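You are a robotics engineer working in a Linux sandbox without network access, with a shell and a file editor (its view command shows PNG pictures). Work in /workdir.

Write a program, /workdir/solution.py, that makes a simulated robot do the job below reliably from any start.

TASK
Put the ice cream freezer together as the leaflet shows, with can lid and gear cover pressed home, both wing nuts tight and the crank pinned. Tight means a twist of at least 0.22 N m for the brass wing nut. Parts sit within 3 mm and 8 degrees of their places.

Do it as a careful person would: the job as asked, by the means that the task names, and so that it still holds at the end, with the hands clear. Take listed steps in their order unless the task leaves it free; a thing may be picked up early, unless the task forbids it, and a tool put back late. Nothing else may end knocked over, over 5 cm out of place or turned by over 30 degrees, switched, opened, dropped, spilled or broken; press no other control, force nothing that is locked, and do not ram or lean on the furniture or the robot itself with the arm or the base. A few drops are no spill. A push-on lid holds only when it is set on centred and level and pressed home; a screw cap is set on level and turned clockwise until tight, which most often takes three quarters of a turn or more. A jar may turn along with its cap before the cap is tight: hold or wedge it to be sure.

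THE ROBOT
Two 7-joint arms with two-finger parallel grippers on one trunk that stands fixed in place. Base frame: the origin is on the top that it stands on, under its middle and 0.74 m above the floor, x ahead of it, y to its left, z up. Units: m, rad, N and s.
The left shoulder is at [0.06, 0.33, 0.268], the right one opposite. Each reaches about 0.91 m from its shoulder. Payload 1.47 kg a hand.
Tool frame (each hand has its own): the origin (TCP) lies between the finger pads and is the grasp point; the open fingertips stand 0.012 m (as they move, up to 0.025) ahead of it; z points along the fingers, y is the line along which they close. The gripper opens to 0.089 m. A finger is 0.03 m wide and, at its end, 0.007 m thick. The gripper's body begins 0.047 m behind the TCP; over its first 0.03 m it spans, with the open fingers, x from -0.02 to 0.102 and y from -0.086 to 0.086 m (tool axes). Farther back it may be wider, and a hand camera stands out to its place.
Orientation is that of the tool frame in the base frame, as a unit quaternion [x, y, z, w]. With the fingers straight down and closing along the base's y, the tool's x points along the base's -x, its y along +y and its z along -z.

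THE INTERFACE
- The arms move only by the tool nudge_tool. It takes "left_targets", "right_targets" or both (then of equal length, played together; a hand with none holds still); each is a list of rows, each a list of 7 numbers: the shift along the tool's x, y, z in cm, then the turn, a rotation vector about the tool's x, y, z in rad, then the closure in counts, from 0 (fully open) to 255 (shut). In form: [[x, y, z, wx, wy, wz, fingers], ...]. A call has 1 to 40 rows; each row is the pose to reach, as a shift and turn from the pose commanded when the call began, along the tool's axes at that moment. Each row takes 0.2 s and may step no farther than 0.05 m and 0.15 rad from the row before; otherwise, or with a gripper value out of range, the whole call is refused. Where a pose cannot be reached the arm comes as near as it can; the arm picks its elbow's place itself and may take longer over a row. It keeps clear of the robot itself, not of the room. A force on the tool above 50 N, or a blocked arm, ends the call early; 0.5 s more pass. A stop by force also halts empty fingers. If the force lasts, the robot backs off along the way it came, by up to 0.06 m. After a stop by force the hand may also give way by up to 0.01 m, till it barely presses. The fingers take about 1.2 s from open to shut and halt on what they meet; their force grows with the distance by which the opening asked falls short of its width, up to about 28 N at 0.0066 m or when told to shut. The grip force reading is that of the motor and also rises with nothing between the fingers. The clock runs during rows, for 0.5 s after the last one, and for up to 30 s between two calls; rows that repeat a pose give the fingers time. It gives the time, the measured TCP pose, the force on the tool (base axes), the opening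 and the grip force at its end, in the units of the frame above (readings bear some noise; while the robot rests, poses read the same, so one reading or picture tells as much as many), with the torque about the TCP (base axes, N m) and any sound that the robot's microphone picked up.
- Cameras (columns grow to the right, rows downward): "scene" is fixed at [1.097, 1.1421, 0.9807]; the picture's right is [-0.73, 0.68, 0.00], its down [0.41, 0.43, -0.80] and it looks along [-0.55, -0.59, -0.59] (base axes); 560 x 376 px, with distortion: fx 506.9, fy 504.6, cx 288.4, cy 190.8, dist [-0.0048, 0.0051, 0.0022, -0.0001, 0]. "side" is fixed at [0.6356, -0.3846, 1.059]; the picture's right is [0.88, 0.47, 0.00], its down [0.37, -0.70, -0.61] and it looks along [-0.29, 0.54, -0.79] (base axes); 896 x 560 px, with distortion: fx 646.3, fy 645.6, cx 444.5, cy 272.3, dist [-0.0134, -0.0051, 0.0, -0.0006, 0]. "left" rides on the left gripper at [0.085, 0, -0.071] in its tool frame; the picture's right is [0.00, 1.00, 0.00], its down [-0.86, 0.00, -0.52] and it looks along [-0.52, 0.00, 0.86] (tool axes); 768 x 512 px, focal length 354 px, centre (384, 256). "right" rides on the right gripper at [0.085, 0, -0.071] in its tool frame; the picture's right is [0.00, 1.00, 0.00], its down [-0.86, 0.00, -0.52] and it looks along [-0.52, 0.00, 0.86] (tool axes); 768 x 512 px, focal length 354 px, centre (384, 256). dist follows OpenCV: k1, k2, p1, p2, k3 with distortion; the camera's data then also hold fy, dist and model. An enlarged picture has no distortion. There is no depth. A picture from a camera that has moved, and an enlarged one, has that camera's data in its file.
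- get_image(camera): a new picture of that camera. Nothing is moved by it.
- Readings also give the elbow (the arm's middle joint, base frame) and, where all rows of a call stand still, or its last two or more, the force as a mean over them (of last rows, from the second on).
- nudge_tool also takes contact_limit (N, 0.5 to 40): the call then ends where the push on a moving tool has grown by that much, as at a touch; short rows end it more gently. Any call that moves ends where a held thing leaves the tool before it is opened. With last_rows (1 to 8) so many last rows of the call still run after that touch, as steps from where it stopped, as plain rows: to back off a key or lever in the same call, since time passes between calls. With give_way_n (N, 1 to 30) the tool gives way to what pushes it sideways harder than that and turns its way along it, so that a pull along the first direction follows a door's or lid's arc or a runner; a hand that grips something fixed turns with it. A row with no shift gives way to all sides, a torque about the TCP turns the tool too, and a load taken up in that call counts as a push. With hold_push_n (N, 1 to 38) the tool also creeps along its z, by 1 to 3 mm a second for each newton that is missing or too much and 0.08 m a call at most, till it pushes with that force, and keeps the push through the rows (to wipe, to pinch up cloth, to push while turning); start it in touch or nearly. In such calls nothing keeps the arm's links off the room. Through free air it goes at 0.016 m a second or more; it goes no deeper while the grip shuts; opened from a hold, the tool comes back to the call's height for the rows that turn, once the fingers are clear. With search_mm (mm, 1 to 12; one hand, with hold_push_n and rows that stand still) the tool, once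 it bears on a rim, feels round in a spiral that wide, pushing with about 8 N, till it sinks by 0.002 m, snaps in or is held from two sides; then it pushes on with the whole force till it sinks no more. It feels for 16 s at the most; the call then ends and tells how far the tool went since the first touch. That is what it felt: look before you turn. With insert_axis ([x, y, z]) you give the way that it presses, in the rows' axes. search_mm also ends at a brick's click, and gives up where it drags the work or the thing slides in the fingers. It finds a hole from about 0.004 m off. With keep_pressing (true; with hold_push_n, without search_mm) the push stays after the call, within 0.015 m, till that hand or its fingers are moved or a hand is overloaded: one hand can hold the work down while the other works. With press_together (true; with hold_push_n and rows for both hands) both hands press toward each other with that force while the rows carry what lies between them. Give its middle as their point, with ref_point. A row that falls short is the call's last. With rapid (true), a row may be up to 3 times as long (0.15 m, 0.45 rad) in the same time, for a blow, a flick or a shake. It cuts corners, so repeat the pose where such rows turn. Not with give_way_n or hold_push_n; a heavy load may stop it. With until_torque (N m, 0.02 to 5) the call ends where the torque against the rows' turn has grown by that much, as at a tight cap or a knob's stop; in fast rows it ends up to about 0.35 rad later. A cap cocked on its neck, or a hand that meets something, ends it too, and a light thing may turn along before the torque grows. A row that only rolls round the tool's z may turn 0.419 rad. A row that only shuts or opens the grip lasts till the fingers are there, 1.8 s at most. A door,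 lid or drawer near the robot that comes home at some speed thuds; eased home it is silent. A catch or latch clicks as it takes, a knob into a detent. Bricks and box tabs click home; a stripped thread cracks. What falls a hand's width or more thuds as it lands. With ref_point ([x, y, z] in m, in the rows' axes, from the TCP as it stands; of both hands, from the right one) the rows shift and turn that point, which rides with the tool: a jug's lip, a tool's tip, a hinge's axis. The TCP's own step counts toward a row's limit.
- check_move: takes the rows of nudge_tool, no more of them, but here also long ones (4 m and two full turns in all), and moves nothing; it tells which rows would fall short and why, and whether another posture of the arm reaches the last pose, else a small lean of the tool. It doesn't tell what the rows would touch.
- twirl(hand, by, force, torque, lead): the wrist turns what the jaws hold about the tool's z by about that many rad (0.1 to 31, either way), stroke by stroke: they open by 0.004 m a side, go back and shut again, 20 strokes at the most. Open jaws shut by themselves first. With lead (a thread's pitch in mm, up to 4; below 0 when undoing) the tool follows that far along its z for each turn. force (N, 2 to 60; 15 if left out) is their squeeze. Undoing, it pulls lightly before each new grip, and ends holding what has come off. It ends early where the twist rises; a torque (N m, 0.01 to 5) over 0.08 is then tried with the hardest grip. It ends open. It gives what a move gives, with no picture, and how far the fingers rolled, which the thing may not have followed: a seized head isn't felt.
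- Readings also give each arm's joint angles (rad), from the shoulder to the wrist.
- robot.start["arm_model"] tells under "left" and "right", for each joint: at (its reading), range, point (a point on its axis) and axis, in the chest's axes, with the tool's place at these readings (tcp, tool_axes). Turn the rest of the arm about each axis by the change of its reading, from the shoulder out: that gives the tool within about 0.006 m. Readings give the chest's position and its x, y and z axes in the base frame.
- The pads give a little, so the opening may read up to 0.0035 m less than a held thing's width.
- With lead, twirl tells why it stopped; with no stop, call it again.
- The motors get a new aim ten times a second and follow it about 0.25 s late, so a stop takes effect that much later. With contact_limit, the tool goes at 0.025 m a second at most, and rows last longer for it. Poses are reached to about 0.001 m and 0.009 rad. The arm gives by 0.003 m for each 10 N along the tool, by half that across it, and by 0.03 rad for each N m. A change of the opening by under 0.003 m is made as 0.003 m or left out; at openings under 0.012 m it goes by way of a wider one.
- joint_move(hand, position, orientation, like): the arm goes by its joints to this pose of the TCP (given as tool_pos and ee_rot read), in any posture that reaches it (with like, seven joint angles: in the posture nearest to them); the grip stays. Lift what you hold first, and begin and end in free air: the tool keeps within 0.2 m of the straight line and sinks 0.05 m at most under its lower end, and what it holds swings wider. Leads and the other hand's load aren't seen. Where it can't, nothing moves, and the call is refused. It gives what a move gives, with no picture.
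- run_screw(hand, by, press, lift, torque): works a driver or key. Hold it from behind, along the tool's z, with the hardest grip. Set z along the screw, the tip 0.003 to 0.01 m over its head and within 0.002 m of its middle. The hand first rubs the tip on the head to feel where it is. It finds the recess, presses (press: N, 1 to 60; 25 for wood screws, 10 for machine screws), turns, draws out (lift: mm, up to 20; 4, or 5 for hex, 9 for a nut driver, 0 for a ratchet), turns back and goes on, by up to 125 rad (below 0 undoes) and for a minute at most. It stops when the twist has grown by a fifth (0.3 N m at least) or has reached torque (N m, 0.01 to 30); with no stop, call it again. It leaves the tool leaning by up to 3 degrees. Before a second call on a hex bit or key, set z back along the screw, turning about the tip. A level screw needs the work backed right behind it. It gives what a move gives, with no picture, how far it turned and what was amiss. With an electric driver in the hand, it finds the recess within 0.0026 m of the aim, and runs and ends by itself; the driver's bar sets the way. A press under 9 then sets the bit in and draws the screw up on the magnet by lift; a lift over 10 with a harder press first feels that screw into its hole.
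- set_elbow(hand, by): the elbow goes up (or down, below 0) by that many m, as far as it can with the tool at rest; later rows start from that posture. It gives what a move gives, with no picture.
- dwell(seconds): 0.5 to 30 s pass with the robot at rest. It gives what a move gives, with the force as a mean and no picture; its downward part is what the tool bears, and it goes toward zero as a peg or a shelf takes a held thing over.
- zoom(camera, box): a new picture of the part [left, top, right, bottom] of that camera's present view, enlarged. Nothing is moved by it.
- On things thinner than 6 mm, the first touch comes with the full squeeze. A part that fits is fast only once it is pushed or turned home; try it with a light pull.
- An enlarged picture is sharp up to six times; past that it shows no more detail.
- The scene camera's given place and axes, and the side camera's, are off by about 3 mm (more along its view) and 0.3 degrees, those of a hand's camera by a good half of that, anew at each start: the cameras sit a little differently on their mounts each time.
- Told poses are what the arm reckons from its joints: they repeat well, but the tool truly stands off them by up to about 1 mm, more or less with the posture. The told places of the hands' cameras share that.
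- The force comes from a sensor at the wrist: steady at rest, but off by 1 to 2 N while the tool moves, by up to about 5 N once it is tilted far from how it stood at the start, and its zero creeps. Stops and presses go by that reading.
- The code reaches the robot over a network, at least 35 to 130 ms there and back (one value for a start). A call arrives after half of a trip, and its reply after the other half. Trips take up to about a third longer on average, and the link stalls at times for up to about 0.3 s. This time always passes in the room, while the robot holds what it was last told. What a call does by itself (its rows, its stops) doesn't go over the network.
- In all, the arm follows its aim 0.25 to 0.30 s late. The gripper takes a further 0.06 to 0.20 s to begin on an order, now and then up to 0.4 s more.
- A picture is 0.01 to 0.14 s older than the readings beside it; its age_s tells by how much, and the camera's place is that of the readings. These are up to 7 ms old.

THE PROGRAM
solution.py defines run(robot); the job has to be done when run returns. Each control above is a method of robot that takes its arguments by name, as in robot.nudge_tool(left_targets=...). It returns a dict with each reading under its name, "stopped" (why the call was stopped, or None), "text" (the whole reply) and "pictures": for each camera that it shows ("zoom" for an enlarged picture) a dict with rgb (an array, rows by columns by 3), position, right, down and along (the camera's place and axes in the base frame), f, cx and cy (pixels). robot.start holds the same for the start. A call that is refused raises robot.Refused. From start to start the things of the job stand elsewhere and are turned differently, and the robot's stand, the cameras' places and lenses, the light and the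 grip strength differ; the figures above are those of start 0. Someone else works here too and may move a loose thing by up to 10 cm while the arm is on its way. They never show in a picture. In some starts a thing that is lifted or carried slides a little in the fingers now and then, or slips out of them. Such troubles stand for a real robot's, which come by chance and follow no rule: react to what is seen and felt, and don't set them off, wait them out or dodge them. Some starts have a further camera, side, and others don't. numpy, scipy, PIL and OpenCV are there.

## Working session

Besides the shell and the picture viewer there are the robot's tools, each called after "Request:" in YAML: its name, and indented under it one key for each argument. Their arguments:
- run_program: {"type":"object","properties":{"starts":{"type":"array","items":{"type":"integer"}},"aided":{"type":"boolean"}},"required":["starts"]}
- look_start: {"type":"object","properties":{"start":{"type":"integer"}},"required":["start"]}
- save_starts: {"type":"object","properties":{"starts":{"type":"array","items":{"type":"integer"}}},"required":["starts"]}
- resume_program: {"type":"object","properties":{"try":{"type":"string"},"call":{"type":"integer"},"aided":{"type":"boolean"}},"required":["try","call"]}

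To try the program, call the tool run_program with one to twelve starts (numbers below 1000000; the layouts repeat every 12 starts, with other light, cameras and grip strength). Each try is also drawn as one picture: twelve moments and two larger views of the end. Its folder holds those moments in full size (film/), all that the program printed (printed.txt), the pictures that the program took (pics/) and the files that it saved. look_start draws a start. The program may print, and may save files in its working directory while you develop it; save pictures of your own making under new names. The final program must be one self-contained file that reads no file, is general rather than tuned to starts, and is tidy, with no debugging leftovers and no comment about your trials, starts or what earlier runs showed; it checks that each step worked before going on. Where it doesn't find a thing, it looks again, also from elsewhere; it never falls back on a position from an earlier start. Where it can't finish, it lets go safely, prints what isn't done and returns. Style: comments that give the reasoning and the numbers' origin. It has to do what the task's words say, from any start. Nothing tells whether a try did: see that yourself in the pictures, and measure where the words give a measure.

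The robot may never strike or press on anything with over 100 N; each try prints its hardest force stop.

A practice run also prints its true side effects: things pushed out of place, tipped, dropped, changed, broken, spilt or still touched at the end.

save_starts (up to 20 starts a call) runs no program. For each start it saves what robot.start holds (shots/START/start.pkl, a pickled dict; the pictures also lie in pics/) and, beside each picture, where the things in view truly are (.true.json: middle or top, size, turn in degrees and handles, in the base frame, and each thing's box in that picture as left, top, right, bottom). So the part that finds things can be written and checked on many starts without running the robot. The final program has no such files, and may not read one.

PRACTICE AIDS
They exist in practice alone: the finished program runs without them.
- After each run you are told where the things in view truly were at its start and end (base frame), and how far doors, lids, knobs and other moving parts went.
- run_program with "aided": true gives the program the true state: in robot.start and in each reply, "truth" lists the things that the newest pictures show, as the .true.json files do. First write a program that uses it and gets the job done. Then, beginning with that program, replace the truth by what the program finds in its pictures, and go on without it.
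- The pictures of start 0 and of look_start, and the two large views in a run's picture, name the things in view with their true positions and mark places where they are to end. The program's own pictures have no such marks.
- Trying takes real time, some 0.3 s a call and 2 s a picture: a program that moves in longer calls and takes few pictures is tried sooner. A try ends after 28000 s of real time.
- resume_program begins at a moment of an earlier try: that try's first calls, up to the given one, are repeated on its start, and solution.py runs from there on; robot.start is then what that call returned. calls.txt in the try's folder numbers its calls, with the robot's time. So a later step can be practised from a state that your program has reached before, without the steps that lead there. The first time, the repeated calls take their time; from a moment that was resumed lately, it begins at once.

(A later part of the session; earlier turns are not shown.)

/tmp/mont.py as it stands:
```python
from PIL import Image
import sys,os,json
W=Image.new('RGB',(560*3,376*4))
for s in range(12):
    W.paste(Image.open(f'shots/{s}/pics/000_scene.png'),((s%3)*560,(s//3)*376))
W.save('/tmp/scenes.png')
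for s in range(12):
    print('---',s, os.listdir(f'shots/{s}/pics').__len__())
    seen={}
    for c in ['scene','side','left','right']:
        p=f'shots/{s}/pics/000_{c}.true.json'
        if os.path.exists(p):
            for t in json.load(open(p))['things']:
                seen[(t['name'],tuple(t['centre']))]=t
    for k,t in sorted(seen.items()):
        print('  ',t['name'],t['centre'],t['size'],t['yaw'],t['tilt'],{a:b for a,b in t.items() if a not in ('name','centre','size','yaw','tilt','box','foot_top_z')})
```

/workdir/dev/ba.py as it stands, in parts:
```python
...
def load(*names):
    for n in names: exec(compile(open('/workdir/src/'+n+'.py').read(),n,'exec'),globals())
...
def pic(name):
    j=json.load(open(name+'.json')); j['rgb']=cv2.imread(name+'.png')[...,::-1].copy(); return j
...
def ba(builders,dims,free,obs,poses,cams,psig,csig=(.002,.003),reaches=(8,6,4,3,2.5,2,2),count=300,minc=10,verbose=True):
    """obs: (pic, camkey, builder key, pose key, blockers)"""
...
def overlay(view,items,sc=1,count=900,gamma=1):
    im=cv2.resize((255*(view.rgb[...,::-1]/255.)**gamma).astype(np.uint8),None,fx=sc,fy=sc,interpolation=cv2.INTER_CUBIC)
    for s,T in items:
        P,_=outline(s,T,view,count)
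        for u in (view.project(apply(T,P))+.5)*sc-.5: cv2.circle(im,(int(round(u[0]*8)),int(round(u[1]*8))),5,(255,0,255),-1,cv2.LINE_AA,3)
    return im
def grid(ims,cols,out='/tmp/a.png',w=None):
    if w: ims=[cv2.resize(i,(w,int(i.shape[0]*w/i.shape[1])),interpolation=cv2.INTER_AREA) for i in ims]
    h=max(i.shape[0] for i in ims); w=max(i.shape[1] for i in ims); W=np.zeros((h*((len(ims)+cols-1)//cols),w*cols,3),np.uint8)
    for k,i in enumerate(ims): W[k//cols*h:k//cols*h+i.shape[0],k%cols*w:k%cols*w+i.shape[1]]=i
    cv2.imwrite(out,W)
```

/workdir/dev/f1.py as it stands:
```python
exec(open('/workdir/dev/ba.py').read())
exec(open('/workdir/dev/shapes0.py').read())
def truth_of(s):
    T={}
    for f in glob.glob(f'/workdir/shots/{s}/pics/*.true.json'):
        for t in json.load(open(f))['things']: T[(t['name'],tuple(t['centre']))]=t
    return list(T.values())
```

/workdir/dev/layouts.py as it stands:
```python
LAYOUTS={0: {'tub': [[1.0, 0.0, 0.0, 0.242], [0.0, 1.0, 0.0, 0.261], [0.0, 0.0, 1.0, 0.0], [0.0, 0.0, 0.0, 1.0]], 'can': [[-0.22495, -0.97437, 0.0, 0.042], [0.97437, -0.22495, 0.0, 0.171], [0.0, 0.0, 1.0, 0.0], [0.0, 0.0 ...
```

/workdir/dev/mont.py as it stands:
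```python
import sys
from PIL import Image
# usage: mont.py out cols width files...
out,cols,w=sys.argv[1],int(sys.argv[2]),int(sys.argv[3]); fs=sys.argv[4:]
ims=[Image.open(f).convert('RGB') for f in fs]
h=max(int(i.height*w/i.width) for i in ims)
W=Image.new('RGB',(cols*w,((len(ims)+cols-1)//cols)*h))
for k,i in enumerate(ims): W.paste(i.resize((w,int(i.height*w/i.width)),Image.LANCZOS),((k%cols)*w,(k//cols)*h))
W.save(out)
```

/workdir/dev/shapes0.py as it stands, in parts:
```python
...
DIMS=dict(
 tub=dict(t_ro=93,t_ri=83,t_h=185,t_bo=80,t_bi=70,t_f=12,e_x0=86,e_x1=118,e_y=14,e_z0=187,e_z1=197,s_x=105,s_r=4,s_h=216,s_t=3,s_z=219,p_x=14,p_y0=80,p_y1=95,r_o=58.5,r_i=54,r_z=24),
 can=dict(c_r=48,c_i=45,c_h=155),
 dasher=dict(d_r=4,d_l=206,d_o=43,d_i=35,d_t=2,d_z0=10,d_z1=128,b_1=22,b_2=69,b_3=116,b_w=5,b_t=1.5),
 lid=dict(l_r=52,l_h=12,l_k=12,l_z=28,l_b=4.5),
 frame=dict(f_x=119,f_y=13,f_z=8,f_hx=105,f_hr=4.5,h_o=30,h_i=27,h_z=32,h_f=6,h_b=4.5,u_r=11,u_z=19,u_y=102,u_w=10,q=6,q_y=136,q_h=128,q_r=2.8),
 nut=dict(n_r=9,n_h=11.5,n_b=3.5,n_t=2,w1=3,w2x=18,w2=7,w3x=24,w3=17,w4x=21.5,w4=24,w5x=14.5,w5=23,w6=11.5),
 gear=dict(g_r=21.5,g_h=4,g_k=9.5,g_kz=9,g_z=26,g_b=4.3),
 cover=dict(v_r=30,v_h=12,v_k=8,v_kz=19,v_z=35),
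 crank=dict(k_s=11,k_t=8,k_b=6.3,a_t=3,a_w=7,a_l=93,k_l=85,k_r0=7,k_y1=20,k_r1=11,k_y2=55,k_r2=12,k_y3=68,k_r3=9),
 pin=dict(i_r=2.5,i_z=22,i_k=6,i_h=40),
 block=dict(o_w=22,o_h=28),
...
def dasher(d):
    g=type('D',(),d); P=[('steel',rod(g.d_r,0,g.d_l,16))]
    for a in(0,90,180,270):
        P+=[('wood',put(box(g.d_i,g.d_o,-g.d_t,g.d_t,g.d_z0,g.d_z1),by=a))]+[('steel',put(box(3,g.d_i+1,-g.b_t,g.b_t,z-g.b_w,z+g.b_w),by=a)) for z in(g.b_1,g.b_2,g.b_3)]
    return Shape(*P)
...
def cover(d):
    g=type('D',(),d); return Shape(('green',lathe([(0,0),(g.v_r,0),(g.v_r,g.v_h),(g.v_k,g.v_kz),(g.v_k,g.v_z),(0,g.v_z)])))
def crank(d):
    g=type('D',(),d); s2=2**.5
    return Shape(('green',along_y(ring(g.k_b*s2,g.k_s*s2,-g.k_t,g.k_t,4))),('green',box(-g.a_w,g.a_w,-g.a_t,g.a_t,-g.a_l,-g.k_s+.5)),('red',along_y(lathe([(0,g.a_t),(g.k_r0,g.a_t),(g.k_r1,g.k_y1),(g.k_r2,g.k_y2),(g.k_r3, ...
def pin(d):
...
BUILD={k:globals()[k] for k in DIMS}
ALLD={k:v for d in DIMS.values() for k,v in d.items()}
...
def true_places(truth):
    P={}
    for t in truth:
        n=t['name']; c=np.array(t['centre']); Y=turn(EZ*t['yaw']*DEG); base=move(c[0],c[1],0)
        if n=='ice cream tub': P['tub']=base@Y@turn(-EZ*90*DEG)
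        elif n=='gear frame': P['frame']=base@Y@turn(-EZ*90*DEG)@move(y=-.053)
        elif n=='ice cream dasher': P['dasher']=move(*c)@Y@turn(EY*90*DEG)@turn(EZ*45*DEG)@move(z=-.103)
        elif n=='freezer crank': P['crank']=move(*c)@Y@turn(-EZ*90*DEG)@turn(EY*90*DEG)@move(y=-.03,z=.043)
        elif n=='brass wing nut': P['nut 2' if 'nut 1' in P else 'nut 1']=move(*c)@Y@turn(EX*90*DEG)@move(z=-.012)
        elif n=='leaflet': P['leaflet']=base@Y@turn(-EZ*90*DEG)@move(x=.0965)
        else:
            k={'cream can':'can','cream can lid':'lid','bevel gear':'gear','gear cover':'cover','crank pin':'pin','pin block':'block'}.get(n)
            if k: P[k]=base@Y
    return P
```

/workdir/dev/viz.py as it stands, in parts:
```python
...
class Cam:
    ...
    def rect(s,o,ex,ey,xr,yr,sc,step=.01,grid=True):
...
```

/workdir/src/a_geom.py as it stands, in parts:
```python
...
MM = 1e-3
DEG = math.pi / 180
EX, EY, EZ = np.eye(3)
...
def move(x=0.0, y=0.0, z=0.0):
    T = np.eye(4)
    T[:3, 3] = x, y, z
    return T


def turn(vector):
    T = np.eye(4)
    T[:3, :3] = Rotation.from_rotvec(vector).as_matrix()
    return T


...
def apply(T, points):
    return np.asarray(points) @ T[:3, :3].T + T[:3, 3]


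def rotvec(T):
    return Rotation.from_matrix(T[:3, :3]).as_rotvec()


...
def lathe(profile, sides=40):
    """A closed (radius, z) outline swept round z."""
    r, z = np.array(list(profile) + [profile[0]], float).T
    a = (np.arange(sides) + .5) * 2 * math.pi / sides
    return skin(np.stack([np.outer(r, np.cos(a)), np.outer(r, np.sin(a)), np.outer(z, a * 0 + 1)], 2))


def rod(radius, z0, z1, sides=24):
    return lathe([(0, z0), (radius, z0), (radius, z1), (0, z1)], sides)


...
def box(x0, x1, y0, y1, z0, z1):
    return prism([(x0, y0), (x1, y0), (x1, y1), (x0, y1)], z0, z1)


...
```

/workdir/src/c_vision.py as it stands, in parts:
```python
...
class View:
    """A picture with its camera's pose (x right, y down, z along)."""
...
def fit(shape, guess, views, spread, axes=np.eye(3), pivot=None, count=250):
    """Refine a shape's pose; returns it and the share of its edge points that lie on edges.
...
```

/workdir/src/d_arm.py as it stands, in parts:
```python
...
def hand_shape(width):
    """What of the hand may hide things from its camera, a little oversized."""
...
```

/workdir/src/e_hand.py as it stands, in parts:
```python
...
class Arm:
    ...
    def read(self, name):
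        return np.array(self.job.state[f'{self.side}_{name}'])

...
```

```bash
cd /workdir; R=runs/008_start6; ls $R/*.png | wc -l; python3 dev/mont.py /tmp/a.png 6 330 $R/{crank,pin,cover,gear,frame,nut1,lid,dasher,tub}_[0-5].png; python3 dev/mont.py /tmp/b.png 5 390 $R/*_?_?.png $R/can_0.png
```

```text
85
```

View /tmp/a.png

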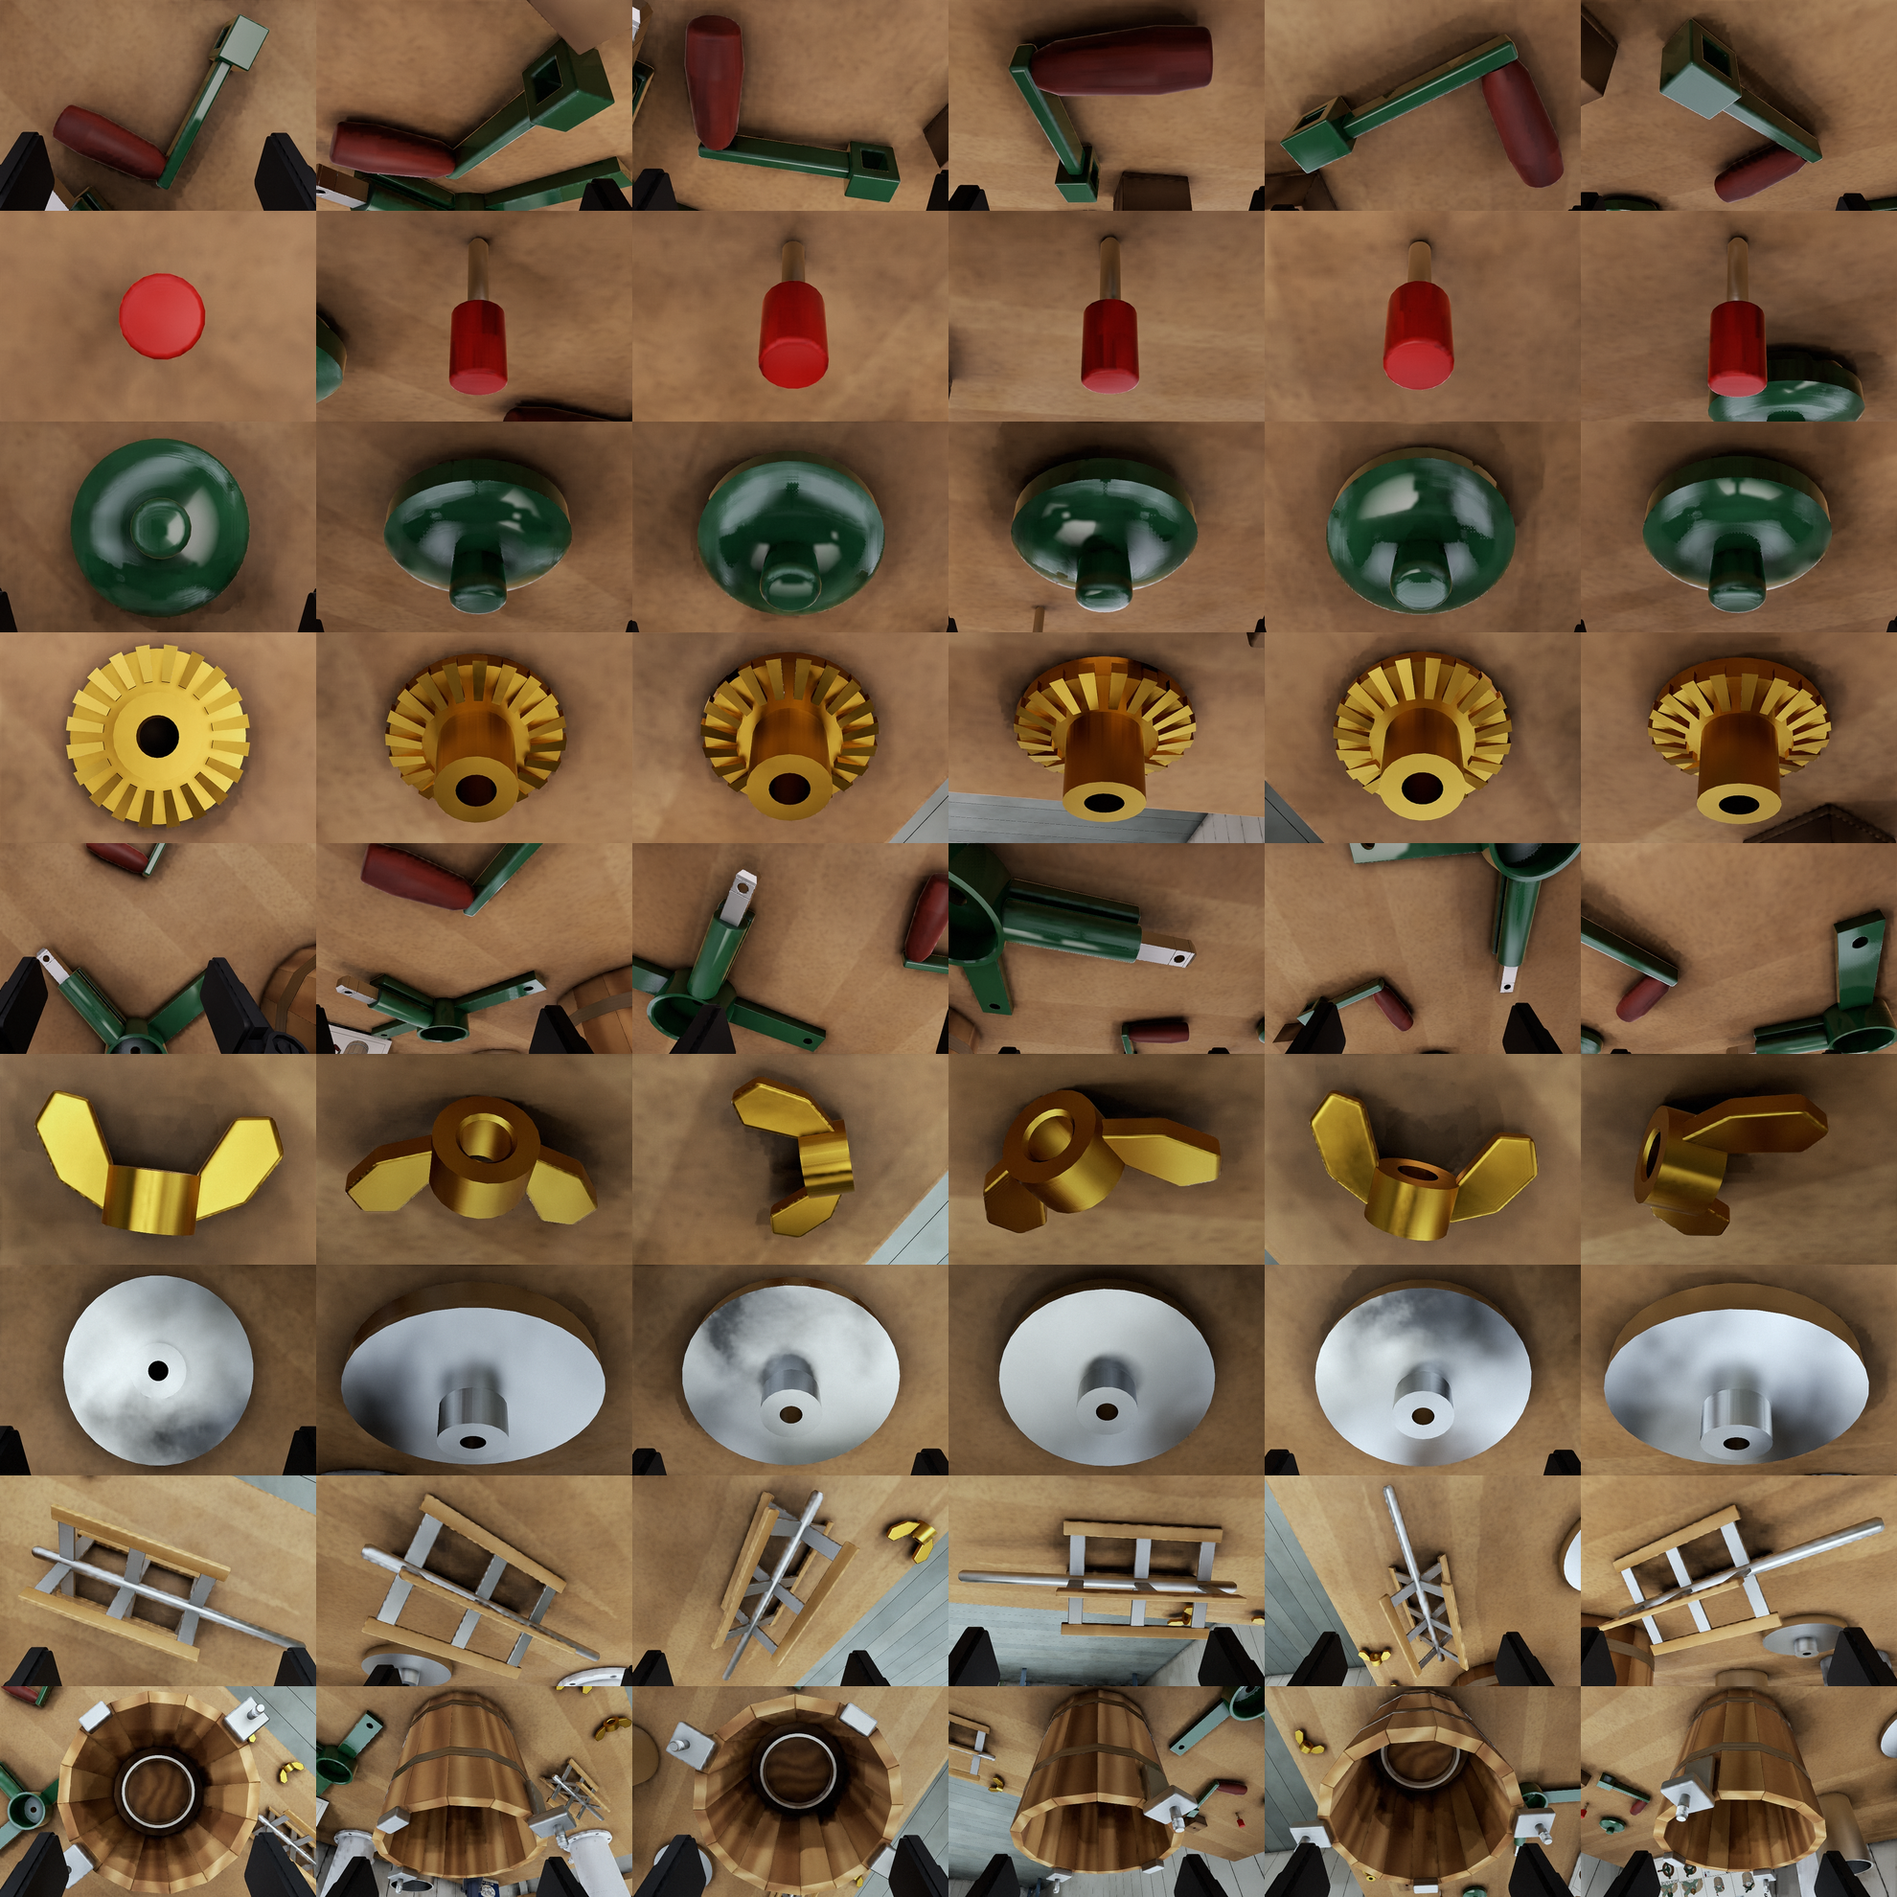

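View /tmp/b.png

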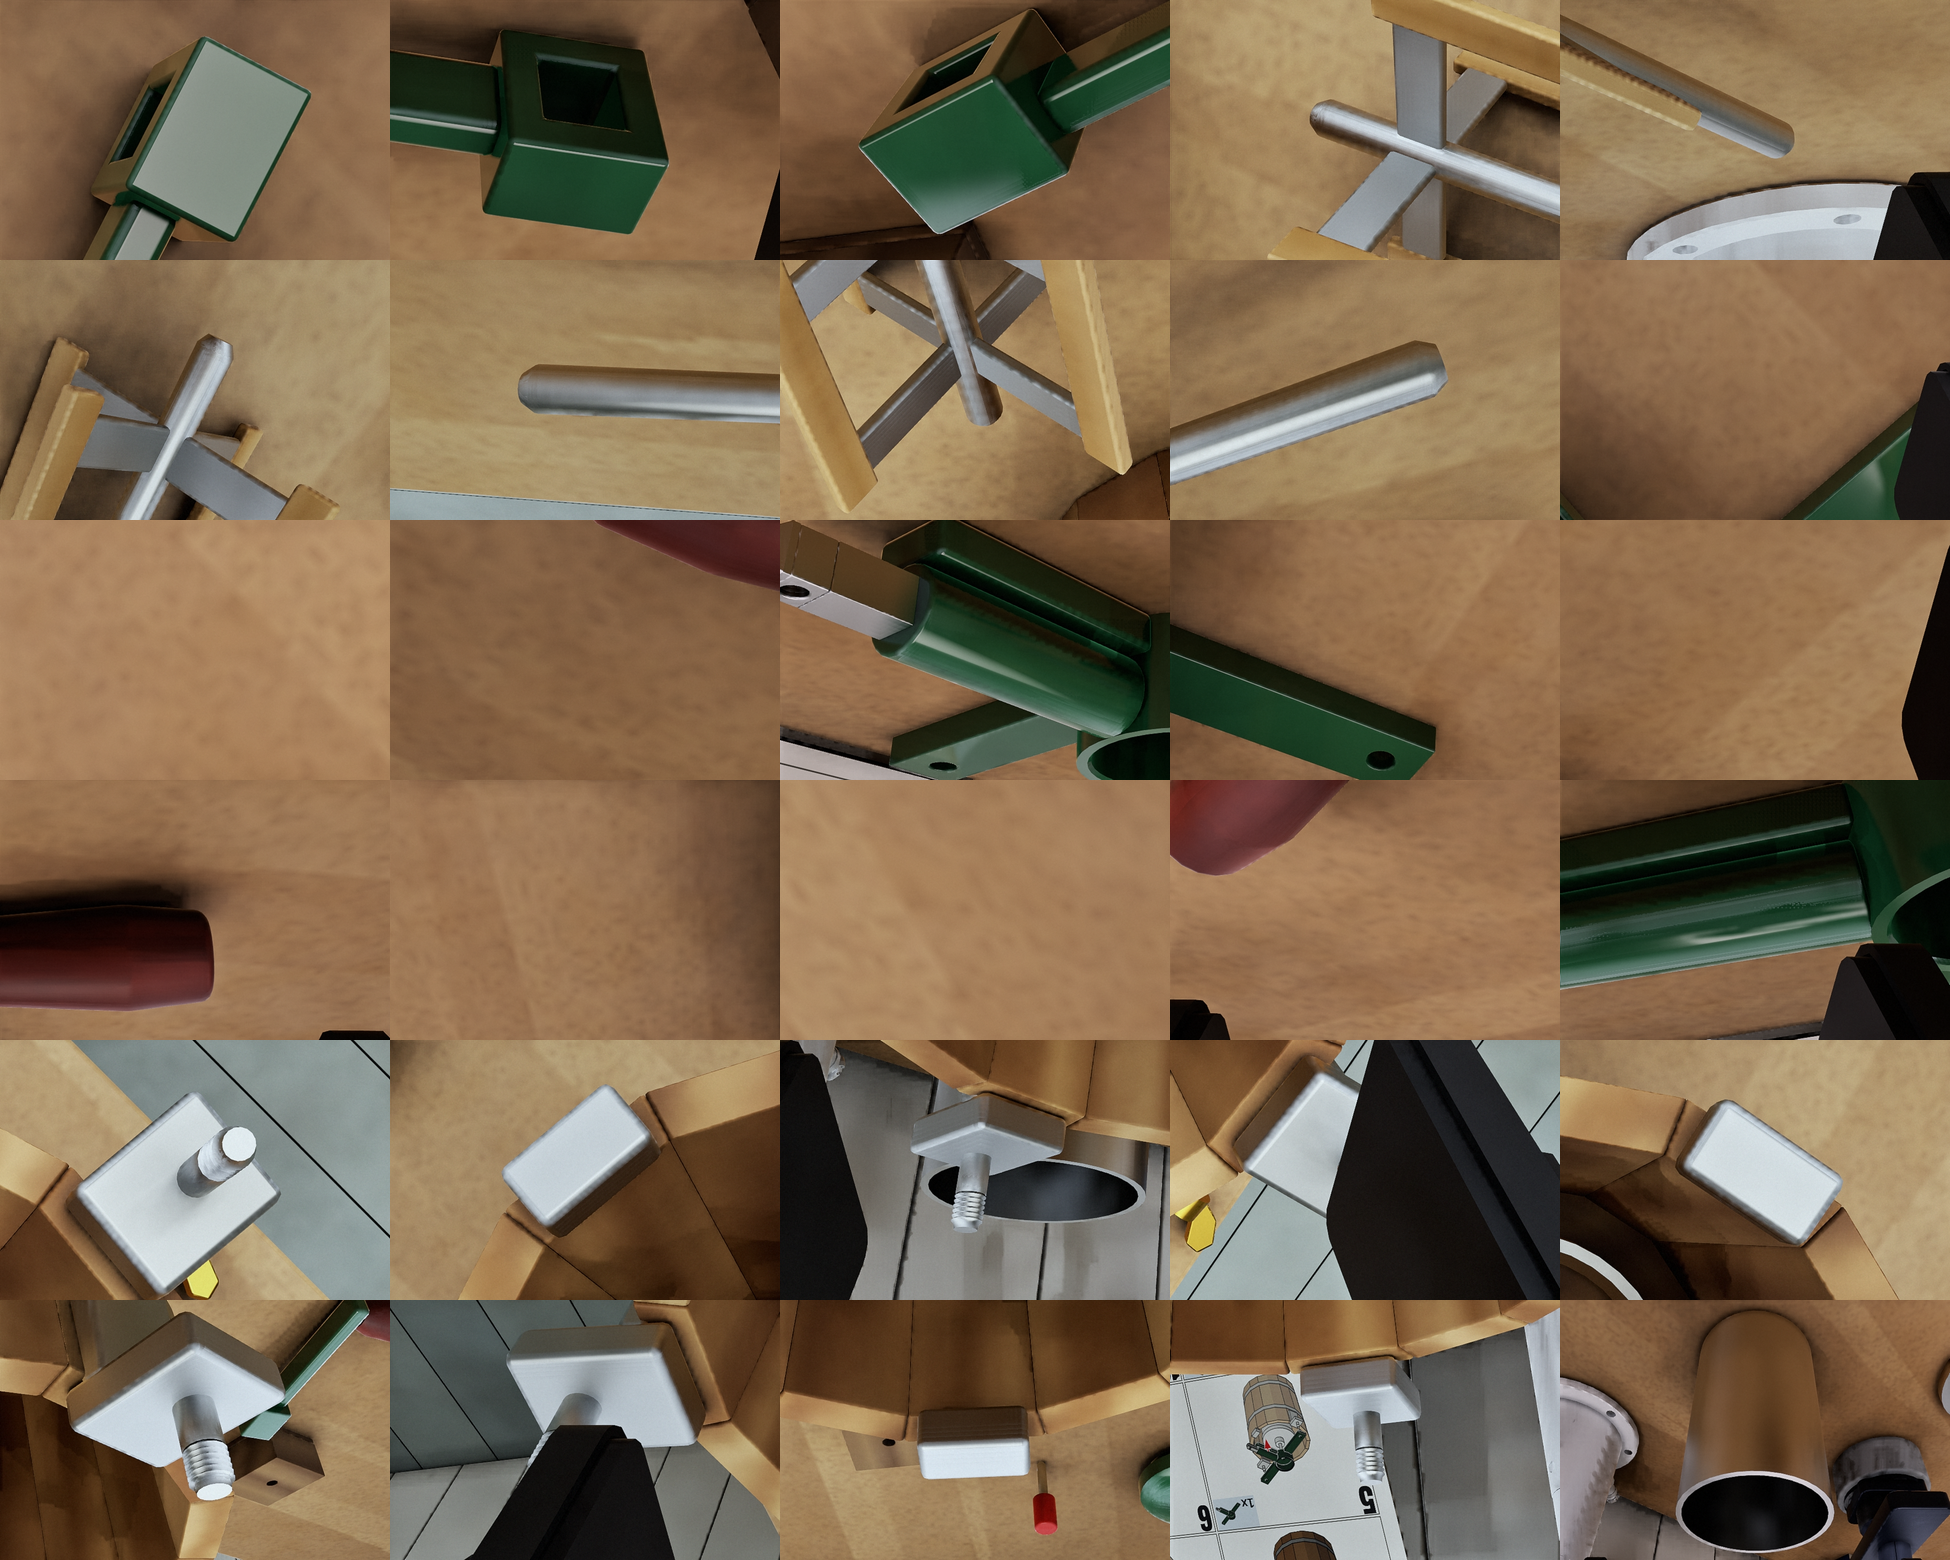

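```bash
cd /workdir; cat > /tmp/t.py <<'EOF'
exec(open('/workdir/dev/f1.py').read()); exec(open('/workdir/dev/layouts.py').read()); exec(open('/workdir/dev/viz.py').read())
P={k:np.array(T) for k,T in LAYOUTS[6].items()}; R='runs/008_start6/'
def rc(name,T,o,a,b,xr,yr,sc,step=.005):
    c=Cam(R+name); return c.rect(apply(T,np.array(o)*MM),T[:3,:3]@a,T[:3,:3]@b,np.array(xr)*MM,np.array(yr)*MM,sc*1000,step)
ims=[rc('crank_0',P['crank'],(0,0,0),-EZ,EY,(-20,100),(-15,75),8),rc('crank_0',P['crank'],(-11,0,0),-EZ,EY,(-20,100),(-15,75),8),
 rc('nut1_0',P['nut 1'],(0,2,0),EX,EZ,(-30,30),(-10,35),16),rc('dasher_0',P['dasher']@turn(-EZ*45*DEG),(0,0,0),EZ,EY,(-15,225),(-60,60),4,.01)]
grid(ims,2)
print(P['crank'],P['nut 1'])
EOF
python3 /tmp/t.py
```

```text
[[ 0.      0.4384  0.8988  0.6125]
 [-0.      0.8988 -0.4384  0.1962]
 [-1.      0.      0.      0.013 ]
 [ 0.      0.      0.      1.    ]] [[-0.1219  0.     -0.9926  0.4949]
 [-0.9926 -0.      0.1219 -0.1065]
 [ 0.      1.      0.      0.009 ]
 [ 0.      0.      0.      1.    ]]
```

View /tmp/a.png

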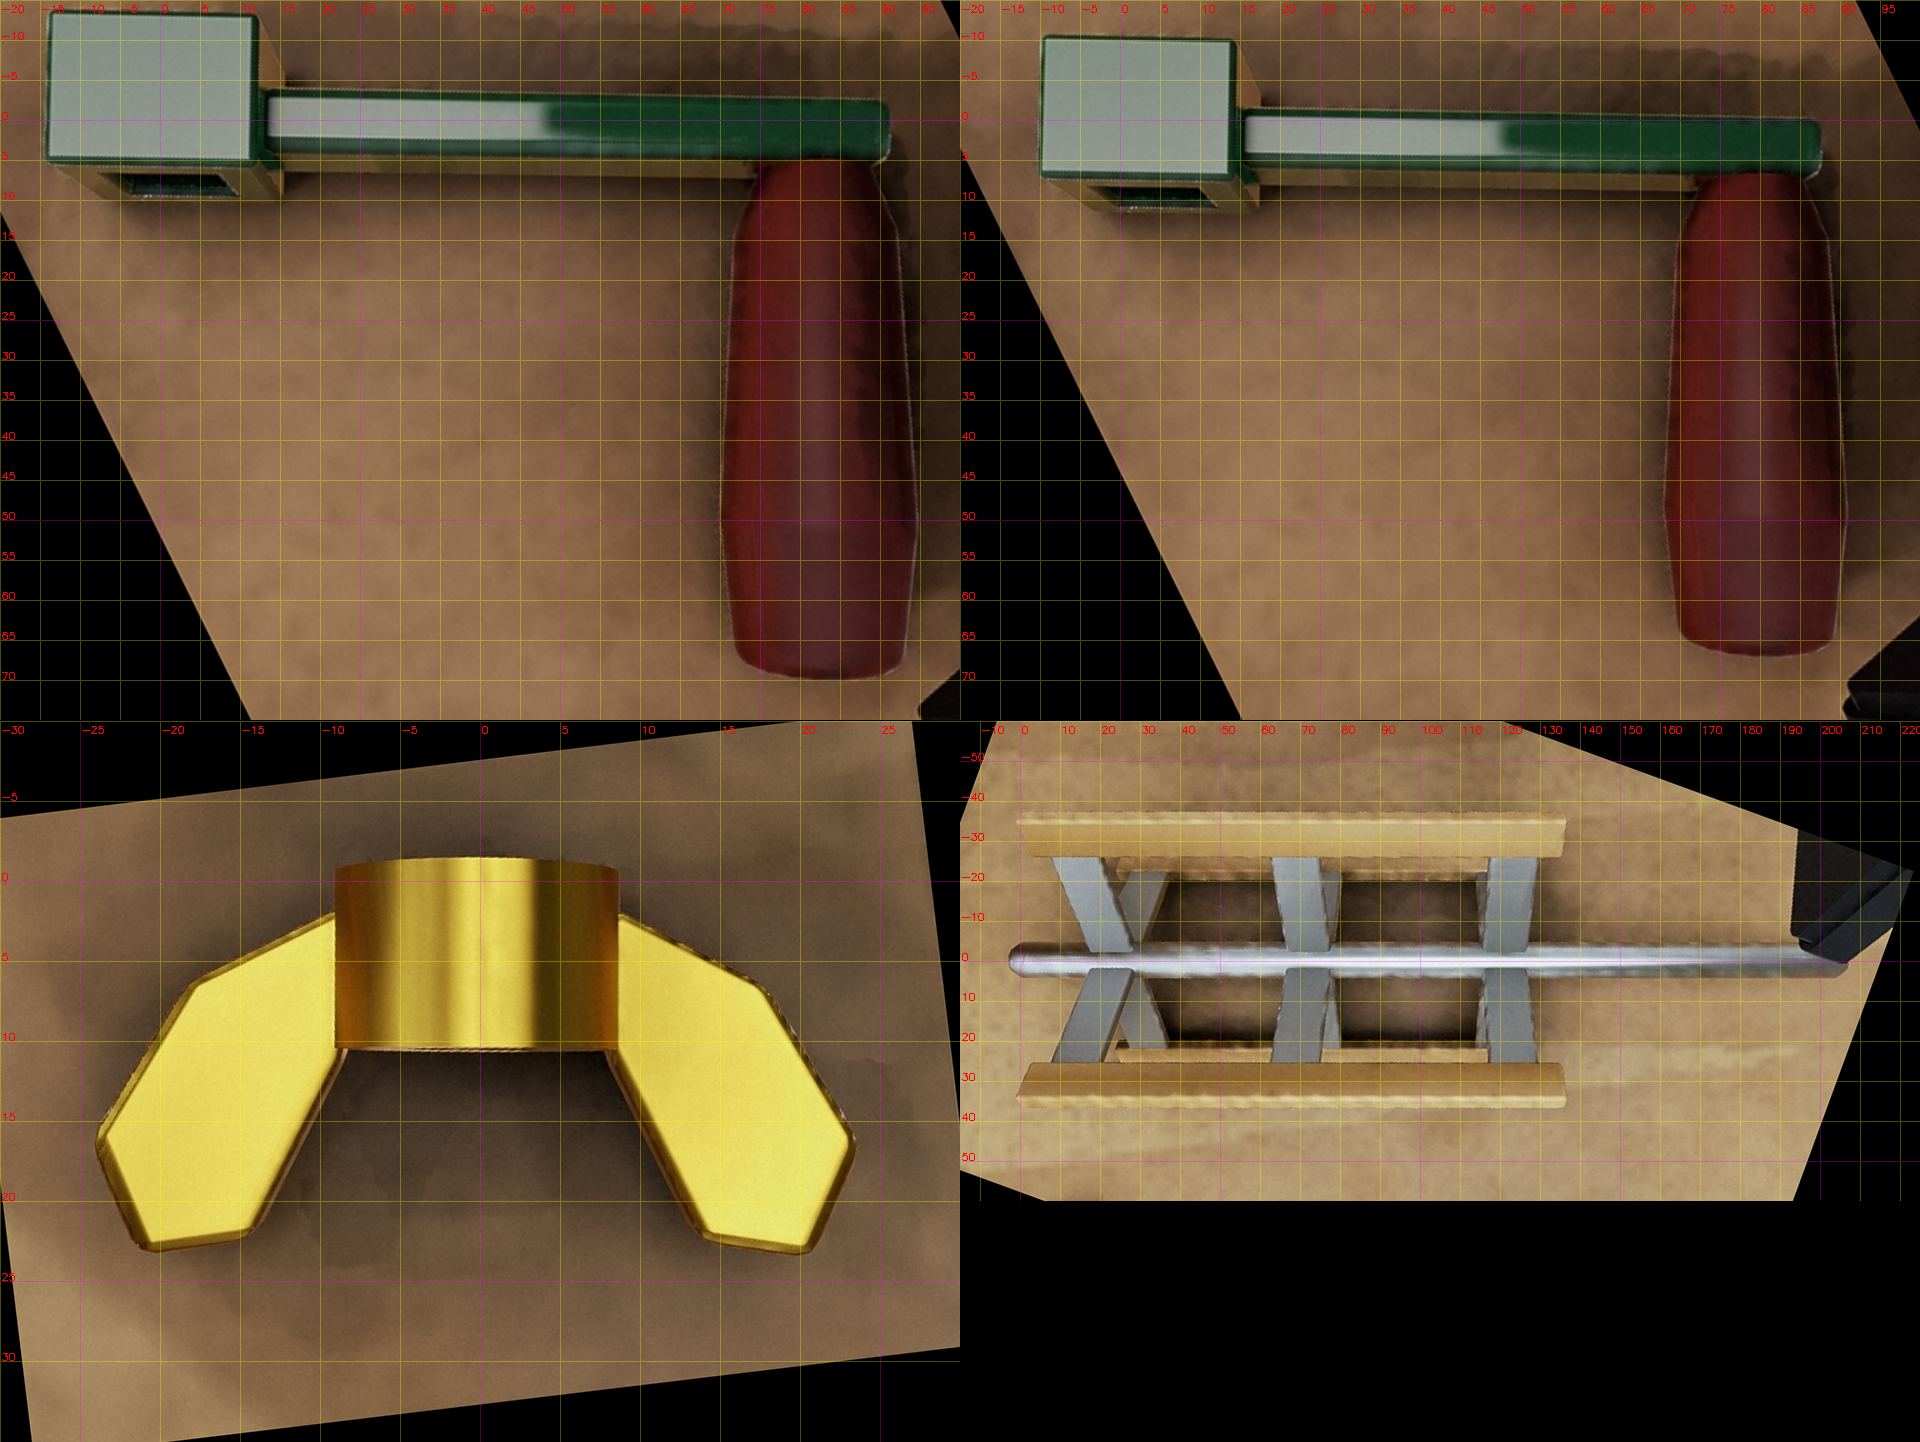

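```bash
cd /workdir; python3 - <<'EOF'
p='dev/shapes0.py'; s=open(p).read()
import re
s=s.replace("crank=dict(k_s=11,k_t=8,k_b=6.3,a_t=3,a_w=7,a_l=93,k_l=85,k_r0=7,k_y1=20,k_r1=11,k_y2=55,k_r2=12,k_y3=68,k_r3=9)","crank=dict(k_s=12,k_t=9,k_b=6.3,a_y0=0,a_y1=8,a_w=8,a_l=92,k_l=82,k_r0=7,k_y1=18,k_r1=10,k_y2=54,k_r2=12,k_y3=70,k_r3=10)")
s=s.replace("box(-g.a_w,g.a_w,-g.a_t,g.a_t,-g.a_l,-g.k_s+.5)","box(-g.a_w,g.a_w,g.a_y0,g.a_y1,-g.a_l,-g.k_s+.5)").replace("[(0,g.a_t),(g.k_r0,g.a_t),","[(0,g.a_y1),(g.k_r0,g.a_y1),")
s=s.replace("n_r=9,n_h=11.5,n_b=3.5,n_t=2,w1=3,w2x=18,w2=7,w3x=24,w3=17,w4x=21.5,w4=24,w5x=14.5,w5=23,w6=11.5","n_r=9,n_h=11,n_b=4.5,n_t=2,w1=2.7,w2x=18,w2=7,w3x=24,w3=17,w4x=21,w4=24,w5x=14,w5=23,w6=12")
s=s.replace("cover=dict(v_r=30,v_h=12,v_k=8,v_kz=19,v_z=35)","cover=dict(v_r=30,v_0=5,v_h=13,v_k=8,v_kz=17,v_z1=33,v_k1=6,v_z=35,v_p=26)")
s=s.replace("lathe([(0,0),(g.v_r,0),(g.v_r,g.v_h),(g.v_k,g.v_kz),(g.v_k,g.v_z),(0,g.v_z)])","lathe([(0,0),(g.v_p,0),(g.v_p,g.v_0),(g.v_r,g.v_0),(g.v_r,g.v_h),(g.v_k,g.v_kz),(g.v_k,g.v_z1),(g.v_k1,g.v_z),(0,g.v_z)])")
s=s.replace("pin=dict(i_r=2.5,i_z=22,i_k=6,i_h=40)","pin=dict(i_r=2.5,i_z=22.5,i_k=6,i_h=39.6)")
s=s.replace("gear=dict(g_r=21.5,g_h=4,g_k=9.5,g_kz=9,g_z=26,g_b=4.3)","gear=dict(g_r=22,g_h=5,g_k=9.5,g_kz=8,g_z=26,g_b=4.6)")
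s=s.replace("dasher=dict(d_r=4,d_l=206,d_o=43,d_i=35,d_t=2,d_z0=10,d_z1=128,b_1=22,b_2=69,b_3=116,b_w=5,b_t=1.5)","dasher=dict(d_r=4,d_c=3,d_e=2.5,d_l=206,d_o=43,d_i=35,d_t=2,d_z0=11,d_z1=131,b_1=25,b_2=72,b_3=121,b_w=5,b_t=1.5)")
s=s.replace("P=[('steel',rod(g.d_r,0,g.d_l,16))]","P=[('steel',lathe([(0,0),(g.d_e,0),(g.d_r,g.d_c),(g.d_r,g.d_l-g.d_c),(g.d_e,g.d_l),(0,g.d_l)],16))]")
s=s.replace("move(y=-.03,z=.043)","move(y=-.0315,z=.0415)")
open(p,'w').write(s)
EOF
cat > dev/f2.py <<'EOF'
exec(open('/workdir/dev/f1.py').read()); exec(open('/workdir/dev/layouts.py').read()); load('d_arm')
def obs_of(files,key,posekey):
    out=[]
    for f in files:
        p=pic(f[:-4]); bl=[]
        if 'tool' in p: bl=[(hand_shape(p['width']),np.array(p['tool']))]
        out.append((p,f,key,posekey,bl))
    return out
def fitpart(key,files,T,fixed=(),spread=(.002,.002,.001,.03,.03,.03),psig=(.003,.003,.0003,.001,.001,.05),reaches=(16,12,8,6,4,3,2.5,2,2),dims=None,show=6,csig=(.0004,.001),extra=()):
    dims=dict(ALLD) if dims is None else dims
    obs=obs_of(files,key,'p'); views=[View(o[0]) for o in obs]
    for v,o in zip(views,obs): v.blockers=o[4]
    T,q=fit(BUILD[key](dims),T,views,spread); print(key,'fit',q,T[:3,3],rotvec(T))
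    poses={'p':T}; cams={o[1]:np.eye(4) for o in obs}
    free=[k for k in DIMS[key] if k not in fixed]
    views=ba({key:BUILD[key]},dims,free,obs,poses,cams,lambda k:psig,csig=csig,reaches=reaches)
    print('pose',poses['p'][:3,3]*1000,poses['p'][2,:3]); print('cams',np.array([np.r_[c[:3,3],rotvec(c)] for c in cams.values()])[:6].round(5)*1000)
    S=BUILD[key](dims)
    return [overlay(v,[(S,poses['p'])],count=350,gamma=.75) for v in views[:show]],dims
EOF
cat > /tmp/t.py <<'EOF'
exec(open('/workdir/dev/f2.py').read())
P=true_places(truth_of(6)); P={**{k:np.array(T) for k,T in LAYOUTS[6].items()},'crank':P['crank']}; R='runs/008_start6/'
ims=[]
for k,n,kw in (('crank','crank',dict(psig=(.003,.003,.002,.1,.1,.1),spread=(.002,.002,.001,.04,.04,.03))),('pin','pin',dict(spread=(.002,.002,.0003,.001,.001,.001))),('cover','cover',dict(spread=(.002,.002,.0003,.001,.001,.001))),('nut','nut 1',dict(psig=(.003,.003,.002,.1,.1,.1)))):
    fs=sorted(glob.glob(R+n.replace(' ','')+'_?.png'))+sorted(glob.glob(R+n+'_?_?.png'))
    ims+=fitpart(k,fs,P[n],show=4,**kw)[0]
grid(ims,4,w=490)
EOF
python3 /tmp/t.py
```

```text
crank fit 0.34273232724384434 [0.609 0.197 0.013] [ 0.365  1.475 -0.322]
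k_s=11.84(0.02) k_t=8.81(0.02) k_b=6.23(0.03) a_y0=0.03(0.05) a_y1=7.04(0.08) a_w=7.18(0.06) a_l=92.21(0.86) k_l=81.93(0.16) k_r0=7.91(0.18) k_y1=17.80(1.24) k_r1=10.23(0.14) k_y2=53.28(1.20) k_r2=12.15(0.11) k_y3=69.41(0.17) k_r3=9.93(0.19)
inliers [0.62 0.63 0.38 0.44 0.43 0.65 0.58 0.56 0.45] rms 0.72
pose [609.427 196.825  13.644] [-0.997  0.051  0.065]
cams [[-0.28  0.43  0.1  -0.45 -0.27  0.13]
 [-0.28 -0.44  0.    0.66 -0.26  0.13]
 [ 0.15  0.2  -0.17 -0.16  0.23  0.19]
 [ 0.01 -0.04  0.17  0.22 -0.16  0.22]
 [ 0.07  0.04 -0.03 -0.03  0.03  0.18]
 [ 0.42  0.02 -0.18 -0.08  0.32 -0.04]]
pin fit 0.4598009188361409 [0.672 0.308 0.   ] [ 0.    -0.    -2.374]
i_r=2.51(0.01) i_z=22.44(0.09) i_k=6.17(0.01) i_h=39.38(0.11)
inliers [0.36 0.79 0.85 0.87 0.84 0.8 ] rms 0.68
pose [672.359 307.734   0.468] [0. 0. 1.]
cams [[-0.01 -0.09 -0.02  0.07 -0.01 -0.  ]
 [-0.57 -0.13  0.01  0.17 -0.24  0.22]
 [-0.14 -0.08 -0.46  0.13 -0.09 -0.02]
 [-0.64  0.43  0.51 -0.19 -0.38  0.12]
 [ 0.29 -0.07  0.    0.12  0.17 -0.02]
 [ 0.14 -0.35 -0.03  0.13  0.01 -0.14]]
cover fit 0.46650046743533813 [0.629 0.381 0.001] [-0.   -0.    0.07]
v_r=30.11(0.06) v_0=5.25(0.36) v_h=13.24(0.35) v_k=8.32(0.04) v_kz=17.00(0.45) v_z1=32.69(0.35) v_k1=6.64(0.05) v_z=34.55(0.34) v_p=25.41(0.37)
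inliers [0.85 0.74 0.74 0.73 0.76 0.59] rms 0.64
pose [628.955 381.254   0.955] [ 0. -0.  1.]
cams [[ 0.09 -0.36 -0.09  0.24  0.14  0.  ]
 [-0.35 -0.24  0.17  0.04 -0.27 -0.01]
 [-0.    0.04 -0.16 -0.02  0.    0.01]
 [ 0.08  0.19  0.16 -0.15  0.05 -0.02]
 [ 0.02 -0.11 -0.11  0.07  0.01 -0.  ]
 [ 0.51 -0.04  0.02  0.02  0.31 -0.1 ]]
nut fit 0.5751808146174343 [ 0.496 -0.106  0.01 ] [ 1.154 -1.319 -1.297]
n_r=9.11(0.03) n_h=11.21(0.04) n_b=4.95(0.06) n_t=1.89(0.02) w1=2.70(0.07) w2x=17.90(0.08) w2=7.22(0.08) w3x=23.85(0.07) w3=17.14(0.09) w4x=20.92(0.08) w4=23.94(0.08) w5x=14.23(0.06) w5=23.05(0.08) w6=12.57(0.10)
inliers [0.82 0.73 0.39 0.74 0.7  0.85] rms 0.69
pose [ 495.597 -106.171    9.233] [-0.003  1.    -0.005]
cams [[ 0.01 -0.    0.03 -0.04  0.02  0.02]
 [ 0.17 -0.09  0.1  -0.1   0.07 -0.02]
 [ 0.22  0.22 -0.27 -0.14  0.18 -0.03]
 [-0.04 -0.2   0.    0.14 -0.2  -0.02]
 [ 0.14 -0.28  0.05  0.22  0.09 -0.14]
 [-0.03  0.19  0.07 -0.02 -0.01  0.  ]]
```

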